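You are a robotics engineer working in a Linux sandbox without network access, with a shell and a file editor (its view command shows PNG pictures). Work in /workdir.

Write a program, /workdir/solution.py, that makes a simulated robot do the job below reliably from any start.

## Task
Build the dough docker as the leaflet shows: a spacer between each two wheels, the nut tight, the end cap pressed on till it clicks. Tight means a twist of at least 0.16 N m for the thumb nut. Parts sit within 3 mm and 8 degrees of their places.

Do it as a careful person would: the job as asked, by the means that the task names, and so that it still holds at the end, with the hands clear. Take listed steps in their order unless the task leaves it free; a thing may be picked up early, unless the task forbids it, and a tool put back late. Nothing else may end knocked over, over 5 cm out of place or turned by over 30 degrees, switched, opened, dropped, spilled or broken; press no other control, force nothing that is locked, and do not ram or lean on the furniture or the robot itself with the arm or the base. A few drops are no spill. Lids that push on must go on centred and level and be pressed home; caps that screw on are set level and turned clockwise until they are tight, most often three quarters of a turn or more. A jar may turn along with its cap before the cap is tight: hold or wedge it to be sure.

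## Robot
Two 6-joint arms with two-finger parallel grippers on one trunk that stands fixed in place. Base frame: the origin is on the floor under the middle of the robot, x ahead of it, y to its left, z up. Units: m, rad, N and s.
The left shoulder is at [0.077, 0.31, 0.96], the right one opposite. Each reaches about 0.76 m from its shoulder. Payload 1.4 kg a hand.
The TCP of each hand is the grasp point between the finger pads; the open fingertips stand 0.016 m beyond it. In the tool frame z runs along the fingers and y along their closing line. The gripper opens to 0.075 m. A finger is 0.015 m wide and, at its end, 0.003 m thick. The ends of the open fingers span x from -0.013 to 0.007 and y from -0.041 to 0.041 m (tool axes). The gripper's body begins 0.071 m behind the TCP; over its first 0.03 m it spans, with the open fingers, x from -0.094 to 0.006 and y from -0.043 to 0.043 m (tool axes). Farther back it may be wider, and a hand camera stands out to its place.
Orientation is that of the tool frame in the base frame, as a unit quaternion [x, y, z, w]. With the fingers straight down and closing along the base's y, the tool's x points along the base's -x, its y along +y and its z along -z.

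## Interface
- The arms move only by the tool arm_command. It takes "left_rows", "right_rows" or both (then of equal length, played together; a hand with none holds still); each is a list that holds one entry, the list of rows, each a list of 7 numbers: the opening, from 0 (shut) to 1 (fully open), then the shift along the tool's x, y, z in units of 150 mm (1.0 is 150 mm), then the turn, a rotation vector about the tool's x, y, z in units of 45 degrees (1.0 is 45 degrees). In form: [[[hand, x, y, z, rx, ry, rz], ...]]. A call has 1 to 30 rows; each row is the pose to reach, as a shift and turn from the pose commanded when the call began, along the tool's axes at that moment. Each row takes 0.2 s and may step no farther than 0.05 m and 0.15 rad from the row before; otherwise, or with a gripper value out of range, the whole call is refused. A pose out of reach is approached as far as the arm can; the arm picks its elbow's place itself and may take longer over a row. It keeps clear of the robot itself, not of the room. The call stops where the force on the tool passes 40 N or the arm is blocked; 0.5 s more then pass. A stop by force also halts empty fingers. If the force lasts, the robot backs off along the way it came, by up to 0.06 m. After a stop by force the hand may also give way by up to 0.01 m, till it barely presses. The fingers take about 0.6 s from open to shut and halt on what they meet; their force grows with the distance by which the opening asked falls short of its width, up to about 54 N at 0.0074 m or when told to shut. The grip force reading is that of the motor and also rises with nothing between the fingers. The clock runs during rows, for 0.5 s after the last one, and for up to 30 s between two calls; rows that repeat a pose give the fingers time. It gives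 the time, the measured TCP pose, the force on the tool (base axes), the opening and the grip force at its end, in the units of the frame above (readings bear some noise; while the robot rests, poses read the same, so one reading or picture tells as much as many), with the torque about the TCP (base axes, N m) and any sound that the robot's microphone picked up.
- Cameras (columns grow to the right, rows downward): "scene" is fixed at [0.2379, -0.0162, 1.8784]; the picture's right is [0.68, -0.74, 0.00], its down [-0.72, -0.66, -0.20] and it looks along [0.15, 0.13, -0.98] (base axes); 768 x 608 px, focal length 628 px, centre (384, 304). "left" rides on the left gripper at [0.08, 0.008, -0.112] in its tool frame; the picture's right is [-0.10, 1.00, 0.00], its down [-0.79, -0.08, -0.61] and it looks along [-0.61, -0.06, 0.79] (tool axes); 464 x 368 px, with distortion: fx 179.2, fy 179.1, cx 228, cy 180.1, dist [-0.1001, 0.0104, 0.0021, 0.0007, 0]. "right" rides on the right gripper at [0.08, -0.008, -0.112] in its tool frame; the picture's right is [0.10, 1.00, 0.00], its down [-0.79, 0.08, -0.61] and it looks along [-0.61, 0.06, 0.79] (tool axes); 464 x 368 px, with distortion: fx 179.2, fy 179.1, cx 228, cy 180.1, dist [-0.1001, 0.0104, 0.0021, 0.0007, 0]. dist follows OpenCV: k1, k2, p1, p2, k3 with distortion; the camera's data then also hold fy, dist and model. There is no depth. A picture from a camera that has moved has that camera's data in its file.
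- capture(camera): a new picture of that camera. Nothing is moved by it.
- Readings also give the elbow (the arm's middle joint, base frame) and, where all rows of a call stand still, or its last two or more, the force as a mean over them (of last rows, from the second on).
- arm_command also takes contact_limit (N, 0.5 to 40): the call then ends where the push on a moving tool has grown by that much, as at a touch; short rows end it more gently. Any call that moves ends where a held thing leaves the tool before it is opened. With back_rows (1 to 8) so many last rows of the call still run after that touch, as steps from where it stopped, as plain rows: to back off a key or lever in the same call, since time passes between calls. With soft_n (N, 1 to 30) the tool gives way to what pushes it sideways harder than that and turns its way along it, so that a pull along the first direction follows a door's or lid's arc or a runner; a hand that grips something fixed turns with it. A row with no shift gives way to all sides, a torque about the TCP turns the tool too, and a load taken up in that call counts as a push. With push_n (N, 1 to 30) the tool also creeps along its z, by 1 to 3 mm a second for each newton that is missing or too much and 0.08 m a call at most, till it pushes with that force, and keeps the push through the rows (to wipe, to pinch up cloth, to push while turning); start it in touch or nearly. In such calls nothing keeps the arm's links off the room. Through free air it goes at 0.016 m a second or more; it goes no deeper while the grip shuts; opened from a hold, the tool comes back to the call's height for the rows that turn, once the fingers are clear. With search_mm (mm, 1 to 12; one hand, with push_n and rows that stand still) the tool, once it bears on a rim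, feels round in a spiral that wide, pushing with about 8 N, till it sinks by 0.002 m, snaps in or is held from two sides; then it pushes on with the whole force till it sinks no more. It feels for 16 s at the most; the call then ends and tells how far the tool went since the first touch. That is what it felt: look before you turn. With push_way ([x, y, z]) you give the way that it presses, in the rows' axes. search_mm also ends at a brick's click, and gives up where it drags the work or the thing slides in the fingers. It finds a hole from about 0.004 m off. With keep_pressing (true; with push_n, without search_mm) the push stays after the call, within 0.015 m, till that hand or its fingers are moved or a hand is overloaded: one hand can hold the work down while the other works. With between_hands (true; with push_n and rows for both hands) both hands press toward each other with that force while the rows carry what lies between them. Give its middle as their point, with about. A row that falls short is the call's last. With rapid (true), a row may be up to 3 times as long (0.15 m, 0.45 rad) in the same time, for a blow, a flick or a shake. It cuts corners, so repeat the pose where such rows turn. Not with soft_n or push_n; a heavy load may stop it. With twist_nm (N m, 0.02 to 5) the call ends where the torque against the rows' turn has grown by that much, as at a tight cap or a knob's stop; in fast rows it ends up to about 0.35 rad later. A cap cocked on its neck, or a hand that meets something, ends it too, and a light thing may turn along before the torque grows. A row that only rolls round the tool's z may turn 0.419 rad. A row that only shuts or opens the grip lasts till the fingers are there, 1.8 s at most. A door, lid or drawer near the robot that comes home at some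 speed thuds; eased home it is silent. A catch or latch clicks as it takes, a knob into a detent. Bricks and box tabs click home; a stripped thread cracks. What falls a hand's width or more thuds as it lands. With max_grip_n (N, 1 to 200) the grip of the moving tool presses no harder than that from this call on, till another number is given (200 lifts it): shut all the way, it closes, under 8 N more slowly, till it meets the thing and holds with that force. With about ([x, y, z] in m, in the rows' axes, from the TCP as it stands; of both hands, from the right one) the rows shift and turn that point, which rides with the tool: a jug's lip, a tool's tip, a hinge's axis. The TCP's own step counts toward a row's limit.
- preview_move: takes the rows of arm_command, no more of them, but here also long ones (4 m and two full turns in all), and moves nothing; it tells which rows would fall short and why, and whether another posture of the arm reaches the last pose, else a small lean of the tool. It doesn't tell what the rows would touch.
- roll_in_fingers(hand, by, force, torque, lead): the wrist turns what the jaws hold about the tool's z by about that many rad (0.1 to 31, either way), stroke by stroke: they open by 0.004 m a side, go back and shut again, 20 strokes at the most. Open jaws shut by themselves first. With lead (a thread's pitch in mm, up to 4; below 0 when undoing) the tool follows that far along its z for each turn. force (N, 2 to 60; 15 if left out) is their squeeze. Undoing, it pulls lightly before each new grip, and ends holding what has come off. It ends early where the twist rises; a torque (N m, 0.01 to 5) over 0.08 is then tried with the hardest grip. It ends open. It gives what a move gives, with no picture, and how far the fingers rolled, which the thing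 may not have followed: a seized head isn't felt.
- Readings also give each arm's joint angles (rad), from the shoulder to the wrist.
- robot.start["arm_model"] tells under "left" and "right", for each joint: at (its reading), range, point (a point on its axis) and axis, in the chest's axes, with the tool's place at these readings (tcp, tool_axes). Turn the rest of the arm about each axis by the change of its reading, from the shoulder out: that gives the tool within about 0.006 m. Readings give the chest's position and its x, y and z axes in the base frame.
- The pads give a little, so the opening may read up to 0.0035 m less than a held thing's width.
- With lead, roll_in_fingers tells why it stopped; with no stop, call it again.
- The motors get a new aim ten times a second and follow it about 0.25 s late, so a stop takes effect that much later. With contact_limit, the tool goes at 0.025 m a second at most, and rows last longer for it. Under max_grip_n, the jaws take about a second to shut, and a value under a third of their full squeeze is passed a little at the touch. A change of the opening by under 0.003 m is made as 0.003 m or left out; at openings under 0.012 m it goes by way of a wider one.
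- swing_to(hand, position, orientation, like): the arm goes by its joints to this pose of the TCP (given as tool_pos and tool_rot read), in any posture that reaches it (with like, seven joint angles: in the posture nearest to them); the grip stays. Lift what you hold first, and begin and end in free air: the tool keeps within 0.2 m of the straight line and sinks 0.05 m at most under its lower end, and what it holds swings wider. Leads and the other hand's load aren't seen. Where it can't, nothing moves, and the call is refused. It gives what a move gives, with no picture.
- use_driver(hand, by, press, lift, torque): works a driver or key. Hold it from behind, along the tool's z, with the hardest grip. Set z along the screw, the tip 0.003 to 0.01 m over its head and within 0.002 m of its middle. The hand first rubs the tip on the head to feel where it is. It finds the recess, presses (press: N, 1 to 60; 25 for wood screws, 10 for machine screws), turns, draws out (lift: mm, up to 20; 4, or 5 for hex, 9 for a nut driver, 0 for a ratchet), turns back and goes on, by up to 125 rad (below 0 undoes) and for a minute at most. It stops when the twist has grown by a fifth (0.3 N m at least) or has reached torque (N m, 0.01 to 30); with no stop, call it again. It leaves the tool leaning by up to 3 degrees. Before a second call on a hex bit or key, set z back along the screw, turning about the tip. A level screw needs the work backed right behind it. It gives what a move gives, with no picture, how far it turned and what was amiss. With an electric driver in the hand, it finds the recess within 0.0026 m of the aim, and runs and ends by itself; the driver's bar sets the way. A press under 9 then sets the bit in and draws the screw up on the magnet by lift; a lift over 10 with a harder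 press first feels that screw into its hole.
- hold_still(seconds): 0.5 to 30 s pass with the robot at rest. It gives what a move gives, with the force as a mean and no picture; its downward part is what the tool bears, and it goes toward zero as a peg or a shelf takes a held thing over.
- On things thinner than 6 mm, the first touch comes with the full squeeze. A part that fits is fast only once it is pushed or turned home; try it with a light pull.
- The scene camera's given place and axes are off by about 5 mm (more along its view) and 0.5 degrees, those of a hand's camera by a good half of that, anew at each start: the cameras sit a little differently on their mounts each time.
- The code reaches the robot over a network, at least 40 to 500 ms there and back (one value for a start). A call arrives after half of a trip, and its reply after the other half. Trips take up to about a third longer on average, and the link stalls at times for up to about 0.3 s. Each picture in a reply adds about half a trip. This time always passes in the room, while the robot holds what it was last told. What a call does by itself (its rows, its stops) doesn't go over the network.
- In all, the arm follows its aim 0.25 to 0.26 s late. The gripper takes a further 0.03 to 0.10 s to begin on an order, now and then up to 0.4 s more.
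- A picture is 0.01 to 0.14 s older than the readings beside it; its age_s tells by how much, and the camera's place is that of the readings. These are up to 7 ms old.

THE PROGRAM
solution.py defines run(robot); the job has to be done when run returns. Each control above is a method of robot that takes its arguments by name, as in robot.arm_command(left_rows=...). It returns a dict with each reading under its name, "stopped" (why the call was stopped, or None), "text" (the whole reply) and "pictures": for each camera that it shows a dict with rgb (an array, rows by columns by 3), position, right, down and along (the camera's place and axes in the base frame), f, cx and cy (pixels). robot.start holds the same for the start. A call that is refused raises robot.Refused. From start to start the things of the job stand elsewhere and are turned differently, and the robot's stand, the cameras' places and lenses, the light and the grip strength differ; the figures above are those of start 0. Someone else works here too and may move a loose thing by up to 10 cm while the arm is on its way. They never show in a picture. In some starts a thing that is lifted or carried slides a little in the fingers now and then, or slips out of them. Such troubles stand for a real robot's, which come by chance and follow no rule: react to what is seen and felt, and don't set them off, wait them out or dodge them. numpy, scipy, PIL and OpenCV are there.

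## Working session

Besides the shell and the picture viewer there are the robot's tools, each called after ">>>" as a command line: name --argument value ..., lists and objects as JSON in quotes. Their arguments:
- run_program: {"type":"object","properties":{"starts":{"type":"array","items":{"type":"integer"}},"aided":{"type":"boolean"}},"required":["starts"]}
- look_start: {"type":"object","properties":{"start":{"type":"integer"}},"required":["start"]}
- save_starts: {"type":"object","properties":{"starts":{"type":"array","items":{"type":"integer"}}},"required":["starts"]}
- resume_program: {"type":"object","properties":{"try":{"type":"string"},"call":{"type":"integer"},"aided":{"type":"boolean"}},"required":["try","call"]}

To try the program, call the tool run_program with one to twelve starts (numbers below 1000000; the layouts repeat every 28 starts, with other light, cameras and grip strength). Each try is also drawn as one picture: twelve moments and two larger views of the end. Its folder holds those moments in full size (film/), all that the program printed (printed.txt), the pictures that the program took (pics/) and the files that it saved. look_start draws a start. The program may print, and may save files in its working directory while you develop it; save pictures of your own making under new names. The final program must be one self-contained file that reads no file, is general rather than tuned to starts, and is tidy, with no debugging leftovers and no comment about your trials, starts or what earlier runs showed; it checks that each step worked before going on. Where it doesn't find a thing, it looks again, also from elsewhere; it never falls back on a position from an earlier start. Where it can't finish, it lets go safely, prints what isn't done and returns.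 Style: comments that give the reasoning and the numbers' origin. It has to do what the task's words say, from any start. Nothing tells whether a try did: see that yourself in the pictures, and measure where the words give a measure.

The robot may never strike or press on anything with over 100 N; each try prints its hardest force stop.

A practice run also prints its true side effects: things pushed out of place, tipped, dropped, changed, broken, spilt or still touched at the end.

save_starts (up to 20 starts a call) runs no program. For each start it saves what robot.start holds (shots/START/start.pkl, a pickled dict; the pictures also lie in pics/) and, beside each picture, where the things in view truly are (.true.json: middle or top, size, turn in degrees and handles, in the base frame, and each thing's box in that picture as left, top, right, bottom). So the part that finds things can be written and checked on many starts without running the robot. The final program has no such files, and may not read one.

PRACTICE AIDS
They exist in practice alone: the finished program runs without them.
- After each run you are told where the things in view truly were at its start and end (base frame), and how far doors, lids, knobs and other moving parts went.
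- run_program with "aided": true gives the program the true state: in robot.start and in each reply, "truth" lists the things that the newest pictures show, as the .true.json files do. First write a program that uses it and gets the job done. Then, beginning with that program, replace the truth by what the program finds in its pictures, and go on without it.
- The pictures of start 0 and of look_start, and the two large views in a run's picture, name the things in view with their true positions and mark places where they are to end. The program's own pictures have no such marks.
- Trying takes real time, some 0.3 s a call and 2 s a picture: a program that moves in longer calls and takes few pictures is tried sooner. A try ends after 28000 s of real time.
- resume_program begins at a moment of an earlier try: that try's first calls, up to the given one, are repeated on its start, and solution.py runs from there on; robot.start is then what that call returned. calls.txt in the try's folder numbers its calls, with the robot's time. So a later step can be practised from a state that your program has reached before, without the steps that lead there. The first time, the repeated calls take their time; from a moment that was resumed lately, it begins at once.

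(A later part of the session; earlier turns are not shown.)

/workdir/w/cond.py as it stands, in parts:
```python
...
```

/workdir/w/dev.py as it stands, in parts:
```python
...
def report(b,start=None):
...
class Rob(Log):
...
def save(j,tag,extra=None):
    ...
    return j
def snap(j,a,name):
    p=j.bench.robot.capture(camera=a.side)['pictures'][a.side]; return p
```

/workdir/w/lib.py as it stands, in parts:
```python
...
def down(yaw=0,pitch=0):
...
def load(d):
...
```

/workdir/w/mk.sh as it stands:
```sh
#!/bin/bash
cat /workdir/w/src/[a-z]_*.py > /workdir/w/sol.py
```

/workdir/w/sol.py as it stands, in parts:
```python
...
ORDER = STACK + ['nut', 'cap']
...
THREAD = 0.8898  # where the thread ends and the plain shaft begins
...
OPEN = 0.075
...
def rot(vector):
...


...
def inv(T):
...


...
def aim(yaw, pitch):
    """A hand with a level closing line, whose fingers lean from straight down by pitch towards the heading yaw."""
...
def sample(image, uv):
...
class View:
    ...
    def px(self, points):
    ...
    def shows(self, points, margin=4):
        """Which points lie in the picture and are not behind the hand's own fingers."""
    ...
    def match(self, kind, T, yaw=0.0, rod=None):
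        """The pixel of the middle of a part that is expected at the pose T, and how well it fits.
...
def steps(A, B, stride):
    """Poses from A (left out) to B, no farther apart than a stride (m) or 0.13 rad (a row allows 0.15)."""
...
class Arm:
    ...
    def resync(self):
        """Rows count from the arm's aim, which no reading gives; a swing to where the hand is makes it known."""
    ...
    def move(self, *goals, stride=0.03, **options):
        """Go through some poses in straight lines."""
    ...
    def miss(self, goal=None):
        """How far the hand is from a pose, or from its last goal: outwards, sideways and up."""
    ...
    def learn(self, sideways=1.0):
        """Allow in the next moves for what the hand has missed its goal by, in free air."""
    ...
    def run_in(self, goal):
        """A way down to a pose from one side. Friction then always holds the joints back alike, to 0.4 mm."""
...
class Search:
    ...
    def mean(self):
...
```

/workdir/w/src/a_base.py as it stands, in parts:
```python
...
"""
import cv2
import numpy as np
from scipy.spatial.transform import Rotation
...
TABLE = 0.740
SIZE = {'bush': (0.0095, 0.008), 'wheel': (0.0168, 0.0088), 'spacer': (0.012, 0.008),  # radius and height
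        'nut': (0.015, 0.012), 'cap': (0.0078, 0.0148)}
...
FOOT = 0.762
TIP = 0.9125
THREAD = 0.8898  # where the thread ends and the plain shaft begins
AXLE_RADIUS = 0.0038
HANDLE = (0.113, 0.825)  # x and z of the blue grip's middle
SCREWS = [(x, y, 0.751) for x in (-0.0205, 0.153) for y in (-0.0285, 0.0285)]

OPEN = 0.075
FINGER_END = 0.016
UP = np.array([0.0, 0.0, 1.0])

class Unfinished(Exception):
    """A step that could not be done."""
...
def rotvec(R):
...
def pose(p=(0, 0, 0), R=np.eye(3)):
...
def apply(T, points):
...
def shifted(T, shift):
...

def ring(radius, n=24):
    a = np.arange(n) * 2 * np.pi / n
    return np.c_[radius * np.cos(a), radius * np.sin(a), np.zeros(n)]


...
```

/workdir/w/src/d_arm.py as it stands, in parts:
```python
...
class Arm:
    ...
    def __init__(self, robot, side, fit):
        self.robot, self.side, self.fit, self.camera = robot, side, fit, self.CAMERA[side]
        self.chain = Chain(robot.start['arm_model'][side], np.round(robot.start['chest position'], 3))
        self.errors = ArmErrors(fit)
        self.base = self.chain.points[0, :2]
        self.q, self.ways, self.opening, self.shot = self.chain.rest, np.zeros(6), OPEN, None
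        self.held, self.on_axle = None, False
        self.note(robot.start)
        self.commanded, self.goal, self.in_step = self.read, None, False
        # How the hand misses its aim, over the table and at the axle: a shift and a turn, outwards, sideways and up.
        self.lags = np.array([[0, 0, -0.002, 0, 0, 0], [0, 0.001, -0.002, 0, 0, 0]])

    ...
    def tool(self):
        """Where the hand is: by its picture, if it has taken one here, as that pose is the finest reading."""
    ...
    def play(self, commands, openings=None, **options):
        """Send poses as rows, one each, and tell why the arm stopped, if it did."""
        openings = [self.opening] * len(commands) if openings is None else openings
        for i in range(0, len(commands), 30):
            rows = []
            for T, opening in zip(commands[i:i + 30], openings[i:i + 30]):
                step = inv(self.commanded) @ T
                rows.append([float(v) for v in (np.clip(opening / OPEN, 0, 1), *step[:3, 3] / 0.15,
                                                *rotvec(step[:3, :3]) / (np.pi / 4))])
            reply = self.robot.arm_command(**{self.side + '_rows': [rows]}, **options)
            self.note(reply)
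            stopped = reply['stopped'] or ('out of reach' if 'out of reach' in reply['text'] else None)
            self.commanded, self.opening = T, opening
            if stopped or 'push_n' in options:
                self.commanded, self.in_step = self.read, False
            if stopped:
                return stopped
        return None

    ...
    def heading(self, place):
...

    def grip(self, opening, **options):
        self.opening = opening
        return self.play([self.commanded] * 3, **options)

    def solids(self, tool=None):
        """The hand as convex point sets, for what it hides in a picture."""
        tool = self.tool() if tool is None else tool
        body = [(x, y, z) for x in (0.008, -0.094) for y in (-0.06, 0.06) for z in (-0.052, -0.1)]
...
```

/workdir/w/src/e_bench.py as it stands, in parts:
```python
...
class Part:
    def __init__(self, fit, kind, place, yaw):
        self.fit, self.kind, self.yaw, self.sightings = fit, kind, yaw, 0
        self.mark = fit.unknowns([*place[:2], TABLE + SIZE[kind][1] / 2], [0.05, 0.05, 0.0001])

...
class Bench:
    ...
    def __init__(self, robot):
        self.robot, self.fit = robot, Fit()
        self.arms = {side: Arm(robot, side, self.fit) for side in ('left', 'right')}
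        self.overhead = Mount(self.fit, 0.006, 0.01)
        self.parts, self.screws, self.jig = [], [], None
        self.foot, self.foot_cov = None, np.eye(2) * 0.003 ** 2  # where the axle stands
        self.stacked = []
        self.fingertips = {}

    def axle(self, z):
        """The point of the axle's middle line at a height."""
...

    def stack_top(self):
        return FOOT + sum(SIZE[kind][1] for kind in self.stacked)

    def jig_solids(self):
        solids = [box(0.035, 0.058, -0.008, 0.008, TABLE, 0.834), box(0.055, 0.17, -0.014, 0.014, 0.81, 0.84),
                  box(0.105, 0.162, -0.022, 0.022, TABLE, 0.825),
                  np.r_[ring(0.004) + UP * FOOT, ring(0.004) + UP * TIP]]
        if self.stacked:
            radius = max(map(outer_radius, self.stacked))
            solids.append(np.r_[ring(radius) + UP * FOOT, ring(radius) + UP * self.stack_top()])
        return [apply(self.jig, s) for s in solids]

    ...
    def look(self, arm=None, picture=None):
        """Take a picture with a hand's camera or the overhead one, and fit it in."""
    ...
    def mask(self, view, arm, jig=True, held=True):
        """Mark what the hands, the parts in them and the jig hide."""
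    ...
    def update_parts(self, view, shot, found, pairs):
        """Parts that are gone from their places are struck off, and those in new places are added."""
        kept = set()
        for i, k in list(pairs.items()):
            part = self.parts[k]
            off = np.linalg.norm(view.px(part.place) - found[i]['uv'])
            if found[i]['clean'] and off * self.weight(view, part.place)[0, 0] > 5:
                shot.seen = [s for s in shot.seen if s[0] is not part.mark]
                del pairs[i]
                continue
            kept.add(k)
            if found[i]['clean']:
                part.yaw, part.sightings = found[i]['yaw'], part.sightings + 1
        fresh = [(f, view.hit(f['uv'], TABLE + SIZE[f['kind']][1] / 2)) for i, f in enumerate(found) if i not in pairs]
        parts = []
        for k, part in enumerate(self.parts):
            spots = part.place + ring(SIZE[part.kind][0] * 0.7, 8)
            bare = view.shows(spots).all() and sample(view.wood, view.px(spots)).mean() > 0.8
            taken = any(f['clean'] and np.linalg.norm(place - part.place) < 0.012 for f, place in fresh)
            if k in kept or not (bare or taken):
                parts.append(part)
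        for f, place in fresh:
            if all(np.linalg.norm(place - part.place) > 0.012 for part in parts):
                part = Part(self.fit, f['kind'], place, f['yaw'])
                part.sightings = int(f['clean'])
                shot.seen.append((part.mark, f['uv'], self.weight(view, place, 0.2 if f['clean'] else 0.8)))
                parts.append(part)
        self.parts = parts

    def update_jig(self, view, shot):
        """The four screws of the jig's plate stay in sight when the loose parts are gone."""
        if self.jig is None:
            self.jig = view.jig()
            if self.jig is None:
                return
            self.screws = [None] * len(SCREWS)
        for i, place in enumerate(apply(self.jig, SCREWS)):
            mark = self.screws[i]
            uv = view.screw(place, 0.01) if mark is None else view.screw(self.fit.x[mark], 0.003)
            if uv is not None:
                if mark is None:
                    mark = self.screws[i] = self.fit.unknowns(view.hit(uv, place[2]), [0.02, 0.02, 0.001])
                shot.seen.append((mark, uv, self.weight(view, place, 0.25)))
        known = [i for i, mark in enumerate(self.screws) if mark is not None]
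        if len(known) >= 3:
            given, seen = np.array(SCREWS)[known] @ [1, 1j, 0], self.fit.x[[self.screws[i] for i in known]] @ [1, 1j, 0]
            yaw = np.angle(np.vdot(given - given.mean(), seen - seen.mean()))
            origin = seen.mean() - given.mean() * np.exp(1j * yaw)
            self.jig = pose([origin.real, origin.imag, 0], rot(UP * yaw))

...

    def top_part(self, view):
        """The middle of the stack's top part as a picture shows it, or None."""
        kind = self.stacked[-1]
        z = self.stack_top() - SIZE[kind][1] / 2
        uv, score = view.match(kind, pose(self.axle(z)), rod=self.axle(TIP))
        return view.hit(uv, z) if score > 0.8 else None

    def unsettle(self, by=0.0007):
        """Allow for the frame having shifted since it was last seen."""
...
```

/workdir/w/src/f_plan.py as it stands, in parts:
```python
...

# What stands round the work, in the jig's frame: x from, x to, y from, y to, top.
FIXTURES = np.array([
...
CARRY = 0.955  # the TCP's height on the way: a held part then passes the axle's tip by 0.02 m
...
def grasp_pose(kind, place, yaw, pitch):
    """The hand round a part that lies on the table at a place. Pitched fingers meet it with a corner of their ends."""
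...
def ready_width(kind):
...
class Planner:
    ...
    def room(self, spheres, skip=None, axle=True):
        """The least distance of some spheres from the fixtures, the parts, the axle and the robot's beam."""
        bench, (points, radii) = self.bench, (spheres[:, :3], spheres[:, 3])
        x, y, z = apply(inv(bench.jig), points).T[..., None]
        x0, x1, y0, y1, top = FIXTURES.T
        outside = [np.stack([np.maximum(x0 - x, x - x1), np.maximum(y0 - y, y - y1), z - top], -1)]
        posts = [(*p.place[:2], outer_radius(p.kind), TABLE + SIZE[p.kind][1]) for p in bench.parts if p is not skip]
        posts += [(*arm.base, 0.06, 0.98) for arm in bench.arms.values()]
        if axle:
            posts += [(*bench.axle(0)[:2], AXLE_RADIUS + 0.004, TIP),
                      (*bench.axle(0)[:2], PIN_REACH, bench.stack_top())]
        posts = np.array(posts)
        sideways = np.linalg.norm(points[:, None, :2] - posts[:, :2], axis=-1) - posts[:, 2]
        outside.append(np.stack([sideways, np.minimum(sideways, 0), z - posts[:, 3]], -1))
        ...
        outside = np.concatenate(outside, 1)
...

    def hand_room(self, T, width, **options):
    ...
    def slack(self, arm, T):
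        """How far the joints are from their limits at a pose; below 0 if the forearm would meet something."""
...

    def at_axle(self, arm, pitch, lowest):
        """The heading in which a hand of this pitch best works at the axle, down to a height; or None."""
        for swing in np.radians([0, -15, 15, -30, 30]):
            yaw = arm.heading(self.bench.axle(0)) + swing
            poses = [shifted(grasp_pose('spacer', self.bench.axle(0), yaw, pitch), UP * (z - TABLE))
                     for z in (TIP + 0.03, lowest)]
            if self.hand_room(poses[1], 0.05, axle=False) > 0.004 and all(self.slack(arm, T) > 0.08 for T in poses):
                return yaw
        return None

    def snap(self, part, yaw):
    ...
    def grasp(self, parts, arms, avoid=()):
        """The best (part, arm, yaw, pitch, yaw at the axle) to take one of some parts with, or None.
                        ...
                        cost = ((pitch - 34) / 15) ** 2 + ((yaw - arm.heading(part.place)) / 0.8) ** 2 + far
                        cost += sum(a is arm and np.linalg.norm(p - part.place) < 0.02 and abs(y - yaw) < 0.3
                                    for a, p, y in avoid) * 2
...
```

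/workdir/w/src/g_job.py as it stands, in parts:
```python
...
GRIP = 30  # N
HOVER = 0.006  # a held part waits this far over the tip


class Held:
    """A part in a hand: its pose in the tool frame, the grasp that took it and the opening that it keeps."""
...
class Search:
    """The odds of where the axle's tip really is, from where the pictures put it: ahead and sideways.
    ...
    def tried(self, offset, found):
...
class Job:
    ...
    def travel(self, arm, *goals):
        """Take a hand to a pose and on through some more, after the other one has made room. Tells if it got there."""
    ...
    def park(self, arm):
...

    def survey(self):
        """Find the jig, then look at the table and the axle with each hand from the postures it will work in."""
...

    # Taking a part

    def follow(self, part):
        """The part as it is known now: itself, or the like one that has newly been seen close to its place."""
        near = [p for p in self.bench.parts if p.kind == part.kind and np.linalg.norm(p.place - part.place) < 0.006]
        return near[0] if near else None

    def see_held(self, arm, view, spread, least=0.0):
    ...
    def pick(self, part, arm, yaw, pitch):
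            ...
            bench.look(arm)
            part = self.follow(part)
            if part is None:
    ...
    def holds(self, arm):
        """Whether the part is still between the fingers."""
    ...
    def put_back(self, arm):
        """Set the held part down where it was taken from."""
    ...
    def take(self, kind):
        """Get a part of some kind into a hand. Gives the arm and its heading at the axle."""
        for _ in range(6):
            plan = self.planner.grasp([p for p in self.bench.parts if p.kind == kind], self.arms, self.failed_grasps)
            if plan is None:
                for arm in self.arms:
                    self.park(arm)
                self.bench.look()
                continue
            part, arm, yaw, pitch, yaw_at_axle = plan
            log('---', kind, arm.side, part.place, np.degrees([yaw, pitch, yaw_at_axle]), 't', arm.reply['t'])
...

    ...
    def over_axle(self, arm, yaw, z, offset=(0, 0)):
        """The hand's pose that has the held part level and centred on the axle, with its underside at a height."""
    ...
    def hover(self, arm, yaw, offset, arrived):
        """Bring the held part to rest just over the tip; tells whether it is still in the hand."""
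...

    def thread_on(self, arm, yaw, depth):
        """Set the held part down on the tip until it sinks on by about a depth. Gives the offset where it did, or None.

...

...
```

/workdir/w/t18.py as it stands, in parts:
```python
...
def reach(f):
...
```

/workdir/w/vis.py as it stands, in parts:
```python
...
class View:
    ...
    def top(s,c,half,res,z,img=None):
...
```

```bash
cd /workdir/w; grep -n -A32 "travel stopped" ../runs/013_start1/printed.txt | cut -c1-260 | grep -v "^[0-9]*-left\|chest" | head -40; grep -B12 "travel stopped" ../runs/013_start1/printed.txt | cut -c1-200; python cond.py 013_start1
```

```text
246:travel stopped out of reach t: 364.1
255-right_tool_pos: [0.2847, -0.145, 0.8046]
256-right_tool_rot: [-0.256, 0.934, 0.092, 0.232]
257-right_force: [1.0, 0.4, 1.0]
258-right_wrist_torque: [0.0, 0.04, -0.01]
259-right_grip_width: 0.036
260-right_finger_force: 0.0
261-right_joint angles: [0.574, 0.028, 0.0, 2.623, -0.012, 1.536, 0.049]
262-right_elbow: [0.0829, -0.2849, 1.2242]
263-right hand out of reach, approached as far as the arm can: row 18 (row 18: the arm would meet the robot's body; short by 0.016 m and 0.0 rad)
264-right joints allow a turn about the tool's z of: [0.0, -1.92]
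267---- spacer right [ 0.45 -0.27  0.74] [ 4.43 35.   27.8 ] t 364.1
268-over [ 1.11 -1.36  0.32]
269-down [-1.61  0.22  0.7 ]
270-grasp off [-0.41 -0.95  0.27] width 24.0
271-held px [ 0.85 -0.24] score 0.91
272-held [ 1.68  0.64 13.54]
273-   rod -0.83 of 0.67
274-   rod 1.08 of 0.84
275-held px [ 0.86 -0.55] score 0.83
276-hover [-0.33 -0.3   0.39] off [-0.33 -0.93  0.39] axle [ 433.79 -102.2 ]
277-   rod -0.37 of 0.45
278-   rod 1.98 of 0.84
   rod 0.11 of 1.10
   rod -0.48 of 1.72
held px [-0.27  0.73] score 0.73
hover [-0.42  0.34 -1.23] off [-0.05  0.53 -1.23] axle [ 433.7  -102.77]
peck [-2.6  0. ] [0.63 0.87 1.03]
step [0.82 0.84 0.56]
low [ 1.14 -0.11  2.01]
[]
   rod -0.24 of 1.10
   rod 0.40 of 1.40
CK s5 call 207
--- spacer right [ 0.3  -0.14  0.74] [33.37 30.   27.8 ] t 289.3
travel stopped out of reach t: 364.1
013_start1  #30
bush r p35 g(-0.2 0.1 1.1) h(2.5 1.0 14.3) . .[0,0|1.3] s9 e9 <['heard: thud']> #46
wheel r p35 g(0.4 0.5 0.2) h(6.3 0.8 14.3) <held unseen 0.07048346405476986> .[0,0|8.3] <held unseen 0.11749999951529028> .[-1.3,0|0.4] s1 l0 #64
spacer r p35 g(0.4 -0.6 0.3) h(2.8 1.2 13.1) .[0,0|8.0] . .[-1.3,0|7.5] .[1.3,0|7.7] .[0,1|7.6] . . .[0,-1|7.8] .[-2.6,0|-0.1] s1 l2 #104
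wheel l p35 g(6.5 0.4 0.8) h(7.1 0.2 13.9) <held unseen 0.5195387633723291> . <held unseen 0.5167814372799947> . <held unseen 0.517953660348365> .[0,0|9.3] <held unseen 0.522763694380212> . <held unseen 0.520978937215311> .[-1.3,0|9.6] <held unseen 0.5251684572872845> .[1.3,0|9.2] <held unseen 0.5147829846262542> . <held unseen 0.516084597539206> .[0,1|9.3] <held unseen 0.5066129605424041> .[0,-1|9.1] <held unseen 0.5133914265086033> .[-2.6,0|0.1] s10 e10 #147
spacer r p35 g(0.6 0.1 0.1) h(2.7 0.9 12.9) .[0,0|7.8] .[-1.3,0|-0.8] s9 e9 #166
wheel l p35 g(2.9 0.2 0.6) h(6.8 -0.3 14.2) .[0,0|9.0] . .[-1.3,0|8.9] . .[1.3,0|9.0] .[0,1|9.0] .[0,-1|9.0] .[-2.6,0|1.0] s1 l2 #207
spacer r p30 <travel stopped out of reach t: 364.1>
spacer r p35 g(-0.4 -0.9 0.3) h(1.7 0.6 13.5) . .[0,0|7.6] .[-1.3,0|0.8] s9 e9 #231
wheel l p35 g(2.9 0.9 1.8) h(6.6 -0.1 15.6) .[0,0|7.9] . . .[-1.3,0|8.1] .[1.3,0|8.0] .[0,1|1.4] s9 e10 #262
spacer l p35 g(-0.3 -0.1 -0.1) h(1.9 -0.3 13.4) . . .[0,0|8.9] .[-1.3,0|8.5] .[1.3,0|8.2] . .[0,1|8.4] .[0,-1|8.6] . .[-2.6,0|-1.4] s9 e9 #304
wheel l p35 g(2.7 0.6 1.3) h(6.9 -0.1 15.0) <held unseen 0.5192387014883318> .[0,0|8.4] <held unseen 0.5250112360811471> . <held unseen 0.5190336758778922> .[-1.3,0|8.7] <held unseen 0.5163248196780748> .[1.3,0|8.4] <held unseen 0.518625628229008> .[0,1|8.6] <held unseen 0.5198421707055536> .[0,-1|8.2] <held unseen 0.5248987657707754> . <held unseen 0.5306641459088257> . <held unseen 0.5110875588410831> .[-2.6,0|3.1] s9 e9 #346
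spacer l p35 g(3.9 0.6 2.8) h(6.9 -0.0 13.0) .[0,0|8.8] . . .[-1.3,0|8.4] .[1.3,0|8.2] . .[0,1|8.6] .[0,-1|8.8] .[-2.6,0|1.4] s9 e9 #386
wheel l p35 g(3.3 1.0 1.7) h(7.0 -0.1 15.4) <held unseen 0.5110457294254437> . <held unseen 0.517416699842916> . <held unseen 0.5212214513548947> .[0,0|8.2] <held unseen 0.5072868754728204> .[-1.3,0|4.1] s9 e10 #408
spacer r p40 g(0.5 -0.8 -0.3) h(1.6 0.4 12.8) . .[0,0|-0.7] s9 e9 #425
wheel r p35 g(2.6 -0.9 0.7) h(6.1 1.1 14.6) <held unseen 0.010289037957640896> . <held unseen 0.025099883857369807> .[0,0|8.5] <held unseen 0.11812739385374958> . <held unseen 0.08299599143558287> .[-1.3,0|-1.1] s-0 l-1 #447
bush r p30 g(-0.9 -1.1 -0.7) h(0.6 0.4 13.1) . .[0,0|8.3] . .[-1.3,0|8.4] .[1.3,0|8.2] . .[0,1|7.9] .[0,-1|7.9] . . .[-2.6,0|1.2] s5 e5 #491
```

```bash
cd /workdir/w; python - <<'E'
p='src/a_base.py'; s=open(p).read()
s=s.replace("""AXLE_RADIUS = 0.0038
""","""AXLE_RADIUS = 0.0038
LEAD = 0.00125  # M8
RESTS = {'nut': 0.8966, 'cap': 0.903}  # the undersides of the nut on the thread's first turn, and of the cap when home
SEAT = 0.8891  # the tight nut's underside
""")
s=s.replace("import cv2\n","import re\n\nimport cv2\n")
open(p,'w').write(s)

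p='src/d_arm.py'; s=open(p).read()
s=s.replace("""            stopped = reply['stopped'] or ('out of reach' if 'out of reach' in reply['text'] else None)
            self.commanded, self.opening = T, opening
            if stopped or 'push_n' in options:
                self.commanded, self.in_step = self.read, False
            if stopped:
                return stopped
""","""            self.sounds = ' '.join(re.findall(r'heard: (.*)', reply['text']))
            # A row on the way that falls short only bends the path; the last one has to be reached.
            short = ' '.join(re.findall(r'out of reach.*?: ([^(\\n]*)', reply['text']))
            stopped = reply['stopped'] or ('out of reach' if str(len(rows)) in re.findall(r'\\d+', short) else None)
            if short: log('short', reply['text'].split('out of reach')[1].split('\\n')[0])
            self.commanded, self.opening = T, opening
            if stopped:
                self.commanded, self.in_step = self.read, False
                return stopped
""")
s=s.replace("self.held, self.on_axle = None, False\n","self.held, self.on_axle, self.sounds = None, False, ''\n")
s=s.replace("""    def grip(self, opening, **options):
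        self.opening = opening
        return self.play([self.commanded] * 3, **options)
""","""    def grip(self, opening, **options):
        self.opening = opening
        return self.play([self.commanded] * 2, **options)

    def yaw(self):
        return heading_of(self.tool())
""")
open(p,'w').write(s)

p='src/a_base.py'; s=open(p).read()
s=s.replace('''def ring(radius''','''def heading_of(T):
    return np.arctan2(-T[0, 1], T[1, 1])


def ring(radius''')
open(p,'w').write(s)

p='src/e_bench.py'; s=open(p).read()
s=s.replace("        self.stacked = []\n","        self.stacked, self.tops = [], [FOOT]  # the kinds on the axle, and the height of each one's top\n")
s=s.replace("""    def stack_top(self):
        return FOOT + sum(SIZE[kind][1] for kind in self.stacked)
""","""    def stack_top(self):
        return self.tops[-1]

    def stack(self, kind):
        self.stacked.append(kind)
        self.tops.append(RESTS.get(kind, self.stack_top()) + SIZE[kind][1])

    def unstack(self):
        self.stacked.pop()
        self.tops.pop()
""")
s=s.replace("""            radius = max(map(outer_radius, self.stacked))
            solids.append(np.r_[ring(radius) + UP * FOOT, ring(radius) + UP * self.stack_top()])
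""","""            radius = max(map(outer_radius, self.stacked))
            solids.append(np.r_[ring(radius) + UP * FOOT, ring(radius) + UP * self.stack_top()])
""")
s=s.replace('''    def top_part(self, view):
        """The middle of the stack's top part as a picture shows it, or None."""
        kind = self.stacked[-1]
        z = self.stack_top() - SIZE[kind][1] / 2
        uv, score = view.match(kind, pose(self.axle(z)), rod=self.axle(TIP))
        return view.hit(uv, z) if score > 0.8 else None
''','''    def top_part(self, view, level=-1):
        """The middle of the stack's top part as a picture shows it, or None. Level -2 takes the one under it as top."""
        kind = self.stacked[level]
        z = self.tops[level] - SIZE[kind][1] / 2
        uv, score = view.match(kind, pose(self.axle(z)), rod=self.axle(TIP))
        log('   top', kind, '%.2f' % score)
        return view.hit(uv, z) if score > 0.8 else None

    def shows_as_top(self, view, level):
        """Whether a picture shows the part at a level of the stack in its place, with nothing on it."""
        if self.stacked[level] != 'wheel':
            place = self.top_part(view, level)
            return place is not None and np.linalg.norm((place - self.axle(0))[:2]) < 0.006
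        # Lower wheels and the leaflet are as white as a wheel, but only this one hides the part under it.
        face, under = (sample(view.maps[self.stacked[k]], view.px(self.axle(self.tops[k]) + ring(0.0075))).mean()
                       for k in (level, level - 1))
        log('   face %.2f %.2f' % (face, under))
        return face > 0.6 and under < 0.25

    def top_is_there(self, view, arm):
        """Whether the last part has arrived in its place on the stack; None if the picture does not tell."""
        self.mask(view, arm, jig=False)
        if view.shows(self.axle(self.stack_top()) + ring(0.012, 8)).all():
            if self.shows_as_top(view, -1):
                return True
            if len(self.stacked) == 1 or self.shows_as_top(view, -2):
                return False
        return None
''')
open(p,'w').write(s)

p='src/f_plan.py'; s=open(p).read()
s=s.replace('''    def at_axle(self, arm, pitch, lowest):
        """The heading in which a hand of this pitch best works at the axle, down to a height; or None."""
        for swing in np.radians([0, -15, 15, -30, 30]):
            yaw = arm.heading(self.bench.axle(0)) + swing
            poses = [shifted(grasp_pose('spacer', self.bench.axle(0), yaw, pitch), UP * (z - TABLE))
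                     for z in (TIP + 0.03, lowest)]
            if self.hand_room(poses[1], 0.05, axle=False) > 0.004 and all(self.slack(arm, T) > 0.08 for T in poses):
                return yaw
        return None
''','''    def round_axle(self, yaw, pitch, z):
        """The hand round a part on the axle that has its underside at a height."""
        return shifted(grasp_pose('spacer', self.bench.axle(0), yaw, pitch), UP * (z - TABLE))

    def works(self, arm, yaw, pitch, lowest):
        """Whether a hand can come down the axle to a height."""
        high, low = (self.round_axle(yaw, pitch, z) for z in (TIP + 0.03, lowest))
        return self.hand_room(low, 0.05, axle=False) > 0.004 and all(self.slack(arm, T) > 0.08 for T in (high, low))

    def at_axle(self, arm, pitch, lowest):
        """The heading in which a hand of this pitch best works at the axle, down to a height; or None."""
        yaws = arm.heading(self.bench.axle(0)) + np.radians([0, -15, 15, -30, 30])
        return next((yaw for yaw in yaws if self.works(arm, yaw, pitch, lowest)), None)

    def stroke(self, arms):
        """The widest clockwise swing of a hand round the nut: (arm, pitch, headings in steps of one row)."""
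        step, best = 0.14, (None, 0, [])
        for arm in arms:
            for pitch in np.radians([30, 20, 40]):
                middle = self.at_axle(arm, pitch, SEAT)
                if middle is None:
                    continue
                yaws = [middle]
                for _ in range(21):  # a call's turn stays under half a circle
                    for end, way in ((0, step), (-1, -step)):
                        if len(yaws) < 22 and self.works(arm, yaws[end] + way, pitch, SEAT):
                            yaws = sorted(yaws + [yaws[end] + way], reverse=True)
                if len(yaws) > len(best[2]):
                    best = arm, pitch, yaws
        return best
''')
open(p,'w').write(s)
E
grep -n "arctan2(-" src/*.py
```

```text
src/a_base.py:83:    return np.arctan2(-T[0, 1], T[1, 1])
src/g_job.py:116:            level = rot(UP * np.arctan2(-tool[0, 1], tool[1, 1])) * spread
src/g_job.py:204:        R = rot(UP * (yaw - np.arctan2(-R[0, 1], R[1, 1]))) @ R
```

```bash
cd /workdir/w; python - <<'E'
p='src/f_plan.py'; s=open(p).read()
i=s.index("        step, best = 0.14"); k=s.index("    def snap(")
s=s[:i]+'''        step, most, best = 0.14, 22, (None, 0, [])  # 22 headings keep a call's turn under half a circle
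        for arm in sorted(arms, key=lambda a: np.linalg.norm(self.bench.axle(0)[:2] - a.base)):
            for pitch in np.radians([30, 20, 40]):
                middle = self.at_axle(arm, pitch, SEAT) if len(best[2]) < most else None
                if middle is not None:
                    left, right = (next((n for n in range(13) if not self.works(arm, middle + way * (n + 1), pitch, SEAT)),
                                        13) for way in (step, -step))
                    yaws = middle + step * np.arange(left, -right - 1, -1)
                    if len(yaws) > len(best[2]):
                        best = arm, pitch, yaws[max(0, len(yaws) - most) // 2:][:most]
        return best

'''+s[k:]
s=s.replace("""                        cost += sum(a is arm""","""                        cost += 1.5 * (part.sightings < 2)
                        cost += sum(a is arm""")
open(p,'w').write(s)

p='src/e_bench.py'; s=open(p).read()
s=s.replace("self.fit, self.kind, self.yaw, self.sightings = fit, kind, yaw, 0","self.fit, self.kind, self.yaw, self.sightings = fit, kind, yaw, 0")
s=s.replace('''    def jig_solids(self):''','''    def loose(self, kind):
        return [part for part in self.parts if part.kind == kind]

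    def jig_solids(self):''')
open(p,'w').write(s)

p='src/g_job.py'; s=open(p).read()
s=s.replace("np.arctan2(-tool[0, 1], tool[1, 1])","heading_of(tool)").replace("np.arctan2(-R[0, 1], R[1, 1])","heading_of(R)")
s=s.replace("""HOVER = 0.006  # a held part waits this far over the tip
""","""HOVER = 0.006  # a held part waits this far over the tip
PECK = 0.009  # and is then sent this far below it, which is as deep as the cap goes by itself
TWIST = 0.25  # N m: the 0.16 asked for and a margin for the joints' friction; the grip slips at about 0.4
""")
i=s.index("    def survey(self):"); k=s.index("    # Taking a part")
s=s[:i]+'''    def peer(self, arm, place, swing, pitch):
        """Take a picture with the hand at a place, as little pitched as it can be there. Gives the view or None."""
        for more in (0, 10, 20):
            T = pose(place, aim(arm.heading(place) + np.radians(swing), np.radians(pitch + more)))
            if self.planner.slack(arm, T) > 0.1 and self.planner.hand_room(T, OPEN) > 0.015:
                self.travel(arm, T)
                return self.bench.look(arm)
        return None

    def short_of(self, arm, place, back, z, out=0.0):
        """A point on an arm's way to a place, or on a way that is swung outwards from that by some degrees."""
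        ahead = rot(UP * (arm.heading(place) + np.sign(arm.base[1]) * np.radians(out)))[:, 0]
        return np.r_[arm.base, z] + np.clip(np.linalg.norm(place[:2] - arm.base) - back, 0.3, 0.55) * ahead

    def survey(self):
        """Find the jig, then look at the table and the axle with each hand from the postures it will work in."""
        bench = self.bench
        bench.look(picture=bench.robot.start['pictures']['scene'])
        if bench.jig is None:
            raise Unfinished('the jig was not found')
        for arm in self.arms:
            self.park(arm)
            arm.resync()
        bench.look()
        self.arms = [arm for arm in self.arms if np.linalg.norm(bench.axle(0)[:2] - arm.base) < 0.64]
        for arm in self.arms:
            # Short of the axle (m), over its tip (m), pitch, the hand's swing and the arm's swing outwards (degrees).
            for back, over, pitch, swing, out in ((0.2, 0.09, 15, 0, 0), (0.12, 0.06, 15, 30, 22),
                                                  (0.1, 0.05, 25, -30, 22), (0.02, 0.05, 35, -30, 0),
                                                  (0.02, 0.045, 35, 30, 0), (0.03, 0.045, 25, 0, 0)):
                self.peer(arm, self.short_of(arm, bench.axle(0), back, TIP + over, out), swing, pitch)

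    def look_round(self, kind, count):
        """Search the table, from overhead and then from close by, till some number of a kind are known to lie on it."""
        bench = self.bench
        if self.busy:
            self.park(self.busy)
        bench.look()
        for spot in apply(bench.jig, [(x, y, 0) for x in (0.1, -0.12) for y in (-0.1, 0.1, -0.25, 0.25)]):
            if len(bench.loose(kind)) < count:
                arm = min(self.arms, key=lambda a: np.linalg.norm(spot[:2] - a.base))
                self.peer(arm, self.short_of(arm, spot, 0.08, CARRY), 0, 15)
        return len(bench.loose(kind)) >= count

'''+s[k:]
s=s.replace('''        """The part as it is known now: itself, or the like one that has newly been seen close to its place."""
        near = [p for p in self.bench.parts if p.kind == part.kind and np.linalg.norm(p.place - part.place) < 0.006]
        return near[0] if near else None
''','''        """The part as the last picture shows it: itself, or a like one close to its place. None if it is not there."""
        for other in self.bench.loose(part.kind):
            if np.linalg.norm(other.place - part.place) < 0.006:
                if any(seen[0] is other.mark for seen in arm.shot.seen):
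                    return other
                log('! target unseen')
                other.sightings -= 2
                if other.sightings < 0:
                    self.bench.parts.remove(other)
        return None
''').replace("def follow(self, part):","def follow(self, arm, part):").replace("self.follow(part)","self.follow(arm, part)")
s=s.replace('''            plan = self.planner.grasp([p for p in self.bench.parts if p.kind == kind], self.arms, self.failed_grasps)
            if plan is None:
                for arm in self.arms:
                    self.park(arm)
                self.bench.look()
                continue
''','''            plan = self.planner.grasp(self.bench.loose(kind), self.arms, self.failed_grasps)
            if plan is None:
                log('! no plan', kind, [p.place for p in self.bench.loose(kind)])
                self.look_round(kind, ORDER[len(self.bench.stacked):].count(kind))
                continue
''')
i=s.index("    def thread_on("); 
s=s[:i]+'''    def thread_on(self, arm, yaw):
        """Set the held part down on the tip until it sinks on. Gives the offset where it did, or None.

        The arm is so soft that a part which misses presses with under 5 N and shows as a hand that stays high.
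        """
        search, arrived = Search(self.ahead[arm.side]), False
        for _ in range(2):
            if not arrived and self.holds(arm):
                arrived = self.travel(arm, *arm.run_in(self.over_axle(arm, yaw, TIP + HOVER, search.best())))
        for _ in range(10 if arrived else 0):
            offset = search.best()
            if not self.hover(arm, yaw, offset, arrived):
                break
            arm.move(self.over_axle(arm, yaw, TIP - PECK, offset), stride=0.003)
            log('peck', offset * 1000, arm.miss() * 1000)
            self.bench.unsettle()
            arm.on_axle, arrived = arm.miss()[2] < PECK - 0.004 and self.holds(arm), False
            search.tried(offset, arm.on_axle)
            if arm.on_axle:
                self.ahead[arm.side] += 0.6 * (search.mean()[0] - self.ahead[arm.side])
                return search.mean()
            arm.move(shifted(arm.goal, UP * (PECK + HOVER + 0.004)), stride=0.01)
            if not self.holds(arm):
                break
        return None

    def slide_down(self, arm, yaw, offset):
        """Lower a part that is on the axle as far as the hand can."""
        bench, kind = self.bench, arm.held.kind
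        # The tip may come up between the fingers as far as their roots; the part slides down the rest by itself.
        low = max(RESTS.get(kind, bench.stack_top() + 0.003), TIP - 0.054 / -arm.goal[2, 2] - SIZE[kind][1] / 2)
        # The shaft is a little thicker than the thread. A part that is held off centre catches on that step, though
        # it slips over it once it is free. Where it would then slide a long way, it is first tried a little aside.
        step = max(low, THREAD - 0.007)
        asides = [(0, 0), (-0.001, 0), (0.001, 0), (0, 0.001), (0, -0.001)]
        for i, aside in enumerate(asides if THREAD - bench.stack_top() > 0.11 else asides[:1]):
            lift = [self.over_axle(arm, yaw, THREAD + 0.007, offset + aside)] if i else []
            arm.move(*lift, self.over_axle(arm, yaw, step, offset + aside), stride=0.005)
            log('step', arm.miss() * 1000)
            if not self.holds(arm):
                break
            if arm.miss()[2] < 0.0045:
                if low < step:
                    arm.move(self.over_axle(arm, yaw, low, offset + aside), stride=0.008)
                    log('low', arm.miss() * 1000)
                break

    def let_go(self, arm, kind):
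        """Open the hand at the axle and raise it over the tip."""
        arm.grip(2 * SIZE[kind][0] + 0.012)
        log('! let go', arm.sounds) if arm.sounds else None
        arm.held = None
        arm.move(shifted(arm.goal, UP * (TIP + 0.035 - arm.goal[2, 3])), stride=0.02)
        arm.on_axle = False

    def sweep(self, arm):
        """Stroke down the axle with a finger on each side of it, to free a part that hangs on the way."""
        pitch, low = np.radians(35), max(self.bench.stack_top() + 0.004, TIP - 0.05)
        yaw = self.planner.at_axle(arm, pitch, low)
        if yaw is not None:
            arm.opening = 0.014
            self.travel(arm, *arm.run_in(self.planner.round_axle(yaw, pitch, TIP + HOVER)))
            arm.move(self.planner.round_axle(yaw, pitch, low), stride=0.005)
            self.let_go(arm, 'bush')

    def has_arrived(self, arm):
        """Whether the part that was let go is in its place. It has been felt on the axle, so no picture need tell."""
        bench, kind = self.bench, self.bench.stacked[-1]
        verdicts = [bench.top_is_there(bench.look(arm), arm)]
        for swing in (0, 30, -30):
            if verdicts[-1]:
                return True
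            log('! verdicts', verdicts)
            if verdicts == [False, False] or verdicts == [None, False, False]:
                if self.look_round(kind, ORDER[len(bench.stacked):].count(kind) + 1):
                    return False
                self.sweep(arm)
            view = self.peer(arm, self.short_of(arm, bench.axle(0), 0.03, TIP + 0.025), swing, 15)
            verdicts.append(None if view is None else bench.top_is_there(view, arm))
        if verdicts[-2:] == [False, False]:
            raise Unfinished(f'a {kind} is neither on the stack nor on the table')
        return True

    def press_home(self, arm):
        """Push the cap on till it clicks; tells whether it did.

        The arm gives about 5 mm to a newton, and would slide forwards and tilt as it is sent down. That would tip the
        loose frame, so each step also takes out what the hand has strayed by.
        """
        arm.grip(0, max_grip_n=45)
        start, relaxed, clicked = arm.tool(), shifted(arm.commanded, UP * 0.004), False
        for _ in range(20):
            shift, tilt = (arm.tool() - start)[:3, 3], rotvec(arm.tool()[:3, :3] @ start[:3, :3].T)
            if clicked or arm.force[2] > 25 or np.linalg.norm(shift[:2]) > 0.005 or shift[2] < -0.009:
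                break
            command = pose(arm.commanded[:3, 3] - [*shift[:2], 0.005], rot(-tilt) @ arm.commanded[:3, :3])
            stopped = arm.play(steps(arm.commanded, command, 0.003))
            clicked = 'snap' in arm.sounds or 'click' in arm.sounds
            log('press', shift * 1000, arm.force, arm.sounds)
            if stopped:
                break
        arm.play(steps(arm.commanded, relaxed, 0.015))
        return clicked

    def add(self, kind):
        """Put the next part on the stack."""
        bench = self.bench
        for _ in range(5):
            arm, yaw = self.take(kind)
            offset = self.thread_on(arm, yaw)
            if offset is not None and kind == 'cap' and not self.press_home(arm):
                arm.move(shifted(arm.goal, UP * 0.03), stride=0.005)
                arm.on_axle, offset = False, None
            if offset is None:
                if self.holds(arm):
                    self.put_back(arm)
                else:
                    self.look_round(kind, ORDER[len(bench.stacked):].count(kind))
                continue
            if kind != 'cap':
                self.slide_down(arm, yaw, offset)
            self.let_go(arm, kind)
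            bench.stack(kind)
            if self.has_arrived(arm):
                return
            bench.unstack()
        raise Unfinished(f'a {kind} would not go on the axle')

    # Tightening the nut

    def tighten(self):
        """Turn the nut down its thread, stroke by stroke, until it has stopped two strokes running."""
        bench, (radius, height) = self.bench, SIZE['nut']
        arm, pitch, yaws = self.planner.stroke(self.arms)
        if len(yaws) < 5:
            raise Unfinished('no hand can swing round the nut')
        log('stroke', arm.side, np.degrees(pitch), len(yaws), 't', arm.reply['t'])

        def around(yaw, over=0.001):
            return self.planner.round_axle(yaw, pitch, bench.stack_top() - height + over)

        def look_from(yaw):
            arm.opening = ready_width('nut')
            self.travel(arm, *arm.run_in(around(yaw, 0.025)))
            return bench.look(arm)

        stops = 0
        for _ in range(int(10 * 2 * np.pi / (yaws[0] - yaws[-1]))):  # the thread has six turns to go
            if arm.on_axle:
                arm.play([arm.command(around(yaw)) for yaw in yaws[-2::-1]])
                arm.goal = around(yaws[0])
            else:
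                look_from(yaws[0])
                arm.learn()
                arm.move(around(yaws[0]), stride=0.005)
            arm.on_axle, start = True, arm.miss()
            log('back', start * 1000)
            if np.abs(start).max() > 0.0025:
                arm.learn(sideways=0.7)
            arm.grip(0, max_grip_n=GRIP)
            gripped = abs(arm.width + 0.0015 - 2 * radius) < 0.0025
            stopped = gripped and arm.play([arm.command(around(yaw)) for yaw in yaws[1:]], twist_nm=TWIST)
            turned = (yaws[0] - arm.yaw() + 1) % (2 * np.pi) - 1
            log('turn %.0f' % np.degrees(turned), 'w %.1f' % (arm.width * 1000), arm.miss(around(arm.yaw())) * 1000, arm.torque, stopped, arm.sounds)
            bench.tops[-1] = max(SEAT + height, bench.stack_top() - LEAD * turned / (2 * np.pi))
            if gripped and not stopped:
                stops = 0
                arm.grip(ready_width('nut'))
                continue
            # A tight nut stops the next stroke within a few degrees; a chance rise of the joints' friction does not.
            if stopped and 'torque' in stopped:
                stops = stops + 1 if turned < 0.6 else 1
            arm.goal = arm.tool()
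            self.let_go(arm, 'nut')
            bench.unsettle()
            if stops == 2:
                break
        else:
            raise Unfinished('the nut did not become tight')
        bench.tops[-1] = SEAT + height
        seen = [bench.top_is_there(look_from(yaw), arm) for yaw in (yaws[len(yaws) // 6], yaws[len(yaws) * 2 // 3])]
        log('seen', seen)
        if seen == [False, False]:
            raise Unfinished('the nut binds before it is down on the stack')

    # The whole of it

    def build(self):
        self.survey()
        for kind in ORDER:
            self.add(kind)
            if kind == 'nut':
                self.tighten()

    def clear_away(self):
        """Let go of what is still held, where it can't fall, and take the hands out of the way."""
        arm = self.busy
        if arm:
            if self.holds(arm) and not arm.on_axle:
                self.put_back(arm)
            elif arm.on_axle:
                arm.goal = arm.tool()
                self.let_go(arm, arm.held.kind if arm.held else 'nut')
            self.park(arm)


def run(robot):
    job = Job(robot)
    try:
        job.build()
        print('The dough docker is built.')
    except (Unfinished, robot.Refused) as trouble:
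        print(f'Not finished: {trouble}. Not yet on the axle:', ', '.join(ORDER[len(job.bench.stacked):]) or 'nothing')
    job.clear_away()


def log(*a):
    print(*a)
'''
open(p,'w').write(s)
E
./mk.sh; python -c "import sol"; python - <<'E'
from dev import *
j,n,_=pickle.load(open('ck/013_start1_s14.pkl','rb'))
for p in j.bench.parts: print(p.kind,p.place,p.sightings,apply(inv(j.bench.jig),p.place))
t=time.time(); a,p,y=j.planner.stroke(j.arms) if 0 else (0,0,0)
b=j.bench; b.tops=[FOOT]; st_=b.stacked; b.stacked=[]
for k in st_: b.stack(k)
a,p,y=j.planner.stroke(j.arms); print(a.side,np.degrees(p),np.degrees(y-a.heading(b.axle(0))),time.time()-t)
E
```

```text
nut [ 0.48 -0.19  0.75] 62 [ 0.05 -0.08  0.75]
cap [ 0.59 -0.18  0.75] 47 [ 0.16 -0.08  0.75]
bush [ 1.05 -0.09  0.74] 3 [0.62 0.01 0.74]
right 29.999999999999996 [ 80.21  72.19  64.17  56.15  48.13  40.11  32.09  24.06  16.04   8.02   0.    -8.02 -16.04 -24.06 -32.09 -40.11 -48.13 -56.15 -64.17 -72.19 -80.21] 1.9571452140808105
```

```bash
cd /workdir/w; df -h /workdir | tail -1; du -sh ../runs ck; nproc; free -g | head -2; python - <<'E'
from dev import *
L=pickle.load(open('layouts.pkl','rb'))
P=[]
for s,(ax,yaw,parts) in sorted(L.items()):
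    q=np.array([ (rot(-UP*(yaw if abs(yaw)<3.2 else np.radians(yaw)))@(np.r_[p[:2],0]-np.r_[ax[:2],0]))[:2] for k,p in parts]); P.append(q)
    r=[np.linalg.norm(np.array(ax[:2])-b) for b in ((0.06,0.3),(0.06,-0.3))]
    print(s,'%.2f'%yaw,np.array(r),end=' | ')
P=np.vstack(P); print(); print(P.min(0),P.max(0))
E
```

```text
/dev/vda        252G  2.5G   79G   3% /
384M	../runs
18M	ck
2
               total        used        free      shared  buff/cache   available
Mem:               3           0           3           0           0           3
0 0.01 [0.55 0.55] | 1 -0.00 [0.54 0.41] | 2 0.00 [0.48 0.54] | 3 0.78 [0.39 0.77] | 4 0.02 [0.53 0.58] | 5 -0.01 [0.54 0.48] | 6 -0.01 [0.46 0.57] | 7 -0.02 [0.58 0.52] | 8 -0.06 [0.51 0.51] | 9 -0.06 [0.43 0.61] | 10 -0.08 [0.5  0.51] | 11 0.00 [0.48 0.54] | 12 -0.00 [0.48 0.54] | 13 0.01 [0.51 0.51] | 14 0.00 [0.46 0.57] | 15 -0.01 [0.55 0.55] | 16 -0.00 [0.48 0.54] | 17 0.01 [0.53 0.58] | 18 0.01 [0.58 0.52] | 19 0.00 [0.55 0.55] | 20 0.01 [0.54 0.48] | 21 -0.04 [0.51 0.51] | 22 -0.11 [0.55 0.55] | 23 -0.01 [0.55 0.55] | 24 -0.03 [0.51 0.51] | 25 -0.10 [0.5  0.51] | 26 -0.01 [0.51 0.51] | 27 -0.06 [0.53 0.48] | 
[-0.19 -0.26] [0.26 0.3 ]
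```

```bash
cd /workdir/w; python - <<'E'
p='src/a_base.py'; s=open(p).read()
s=s.replace('''
OPEN = 0.075
''','''# What stands round the work, in that frame: x from, x to, y from, y to, top.
JIG = [(-0.031, 0.164, -0.036, 0.036, 0.751), (-0.024, 0.06, -0.022, 0.022, 0.762),  # the plate and its blocks
       (0.036, 0.17, -0.014, 0.014, 0.84), (0.105, 0.162, -0.024, 0.024, 0.835)]  # the handle and its rest
ROOM = [*[(0.185 + 0.02 * i, 1.0, -0.05, 0.8, TABLE + 0.05 * (i + 1)) for i in range(7)],  # the leaning leaflets
        (0.28, 0.5, -0.28, -0.09, 0.775), (0.1, 0.5, 0.43, 0.8, 0.785),  # the tins, the cakes
        (-0.3, 1.0, -1.0, -0.29, 0.875)]  # the counter

OPEN = 0.075
''')
open(p,'w').write(s)
p='src/f_plan.py'; s=open(p).read()
i=s.index("# What stands round the work"); k=s.index("BEAM =")
s=s[:i]+s[k:]
s=s.replace("FIXTURES.T","np.transpose(JIG + ROOM)")
open(p,'w').write(s)
p='src/e_bench.py'; s=open(p).read()
s=s.replace('''        for f, place in fresh:
            if all(np.linalg.norm(place - part.place) > 0.012 for part in parts):
''','''        for f, place in fresh:
            if self.on_table(place) and all(np.linalg.norm(place - part.place) > 0.012 for part in parts):
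''')
s=s.replace('''    def update_jig(''','''    def on_table(self, place):
        """Whether a part can lie at a place: what seems to lie behind the leaflets is printed on them."""
        if self.jig is None:
            return True
        x, y, _ = apply(inv(self.jig), place)
        return -0.35 < x < 0.4 and not any(x0 + 0.02 < x < x1 and y0 + 0.02 < y < y1 - 0.02 for x0, x1, y0, y1, _ in ROOM)

    def update_jig(''')
open(p,'w').write(s)
E
./mk.sh
cat >> dev.py <<'E'
class DJob(Job):
    """the real job, with checkpoints"""
    def add(s,kind):
        Job.add(s,kind); save(s,'s%d'%len(s.bench.stacked))
    def survey(s):
        Job.survey(s); save(s,'s0'); report(s.bench)
    def tighten(s):
        Job.tighten(s); s.tight=True; save(s,'tight')
def carry_on(j,robot,upto=17):
    try:
        if j.bench.jig is None: j.survey()
        while len(j.bench.stacked)<upto:
            if len(j.bench.stacked)==16 and not getattr(j,'tight',0): j.tighten()
            j.add(ORDER[len(j.bench.stacked)])
        print('BUILT',len(j.bench.stacked))
    except (Unfinished,robot.Refused) as e: print('! NOT FINISHED',repr(e))
    j.clear_away()
E
cat > ../solution.py <<'E'
import sys; sys.path.insert(0,'/workdir/w')
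from dev import *
def run(robot):
    carry_on(DJob(Rob(robot)),robot)
E
cat > cond.py <<'E'
import sys,re
for run in sys.argv[1:]:
    out=''
    for l in open(f'/workdir/runs/{run}/printed.txt'):
        n=re.findall(r'-?\d+\.?\d*(?:e-?\d+)?',l)
        if l.startswith('---'): w=l.split(); out+='\n%s %s p%.0f t%.0f'%(w[1],w[2][0],float(n[4]),float(n[-1]))
        elif l.startswith('grasp off'): out+=' g(%.0f %.0f %.0f)'%tuple(map(float,n[:3]))
        elif l.startswith('held px'):
            if max(abs(float(n[0])),abs(float(n[1])))>2: out+=' px(%.0f %.0f %.2f)'%tuple(map(float,n[:3]))
        elif l.startswith('held unseen'): out+='?'
        elif l.startswith('hover'): out+='.'
        elif l.startswith('peck'): out+='[%g,%g|%.0f]'%(float(n[0]),float(n[1]),float(n[4]))
        elif l.startswith(('step','low')): out+=' %s%.0f'%(l[0],float(n[2]))
        elif l.startswith('   top'): top=n[0]
        elif l.startswith('   face'): top=n[0]+'/'+n[1]
        elif l.startswith('turn'): out+=' '+n[0]+('!' if 'stopped' in l else '')
        elif l.startswith('press'): out+=' p'+('SNAP%s'%n[5] if 'snap' in l else '')
        elif l.startswith(('lost','bad','travel','!','stroke','seen','BUILT','Not','The d','Trace','short','drag','parts')) or 'Error' in l: out+=' <'+l.strip()[:110]+'>'
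        elif l.startswith('CK'): out+=' v%s #%s'%(globals().get('top',''),l.split()[-1])
    print('=====',run,out)
E
```

```text
(no output)
```

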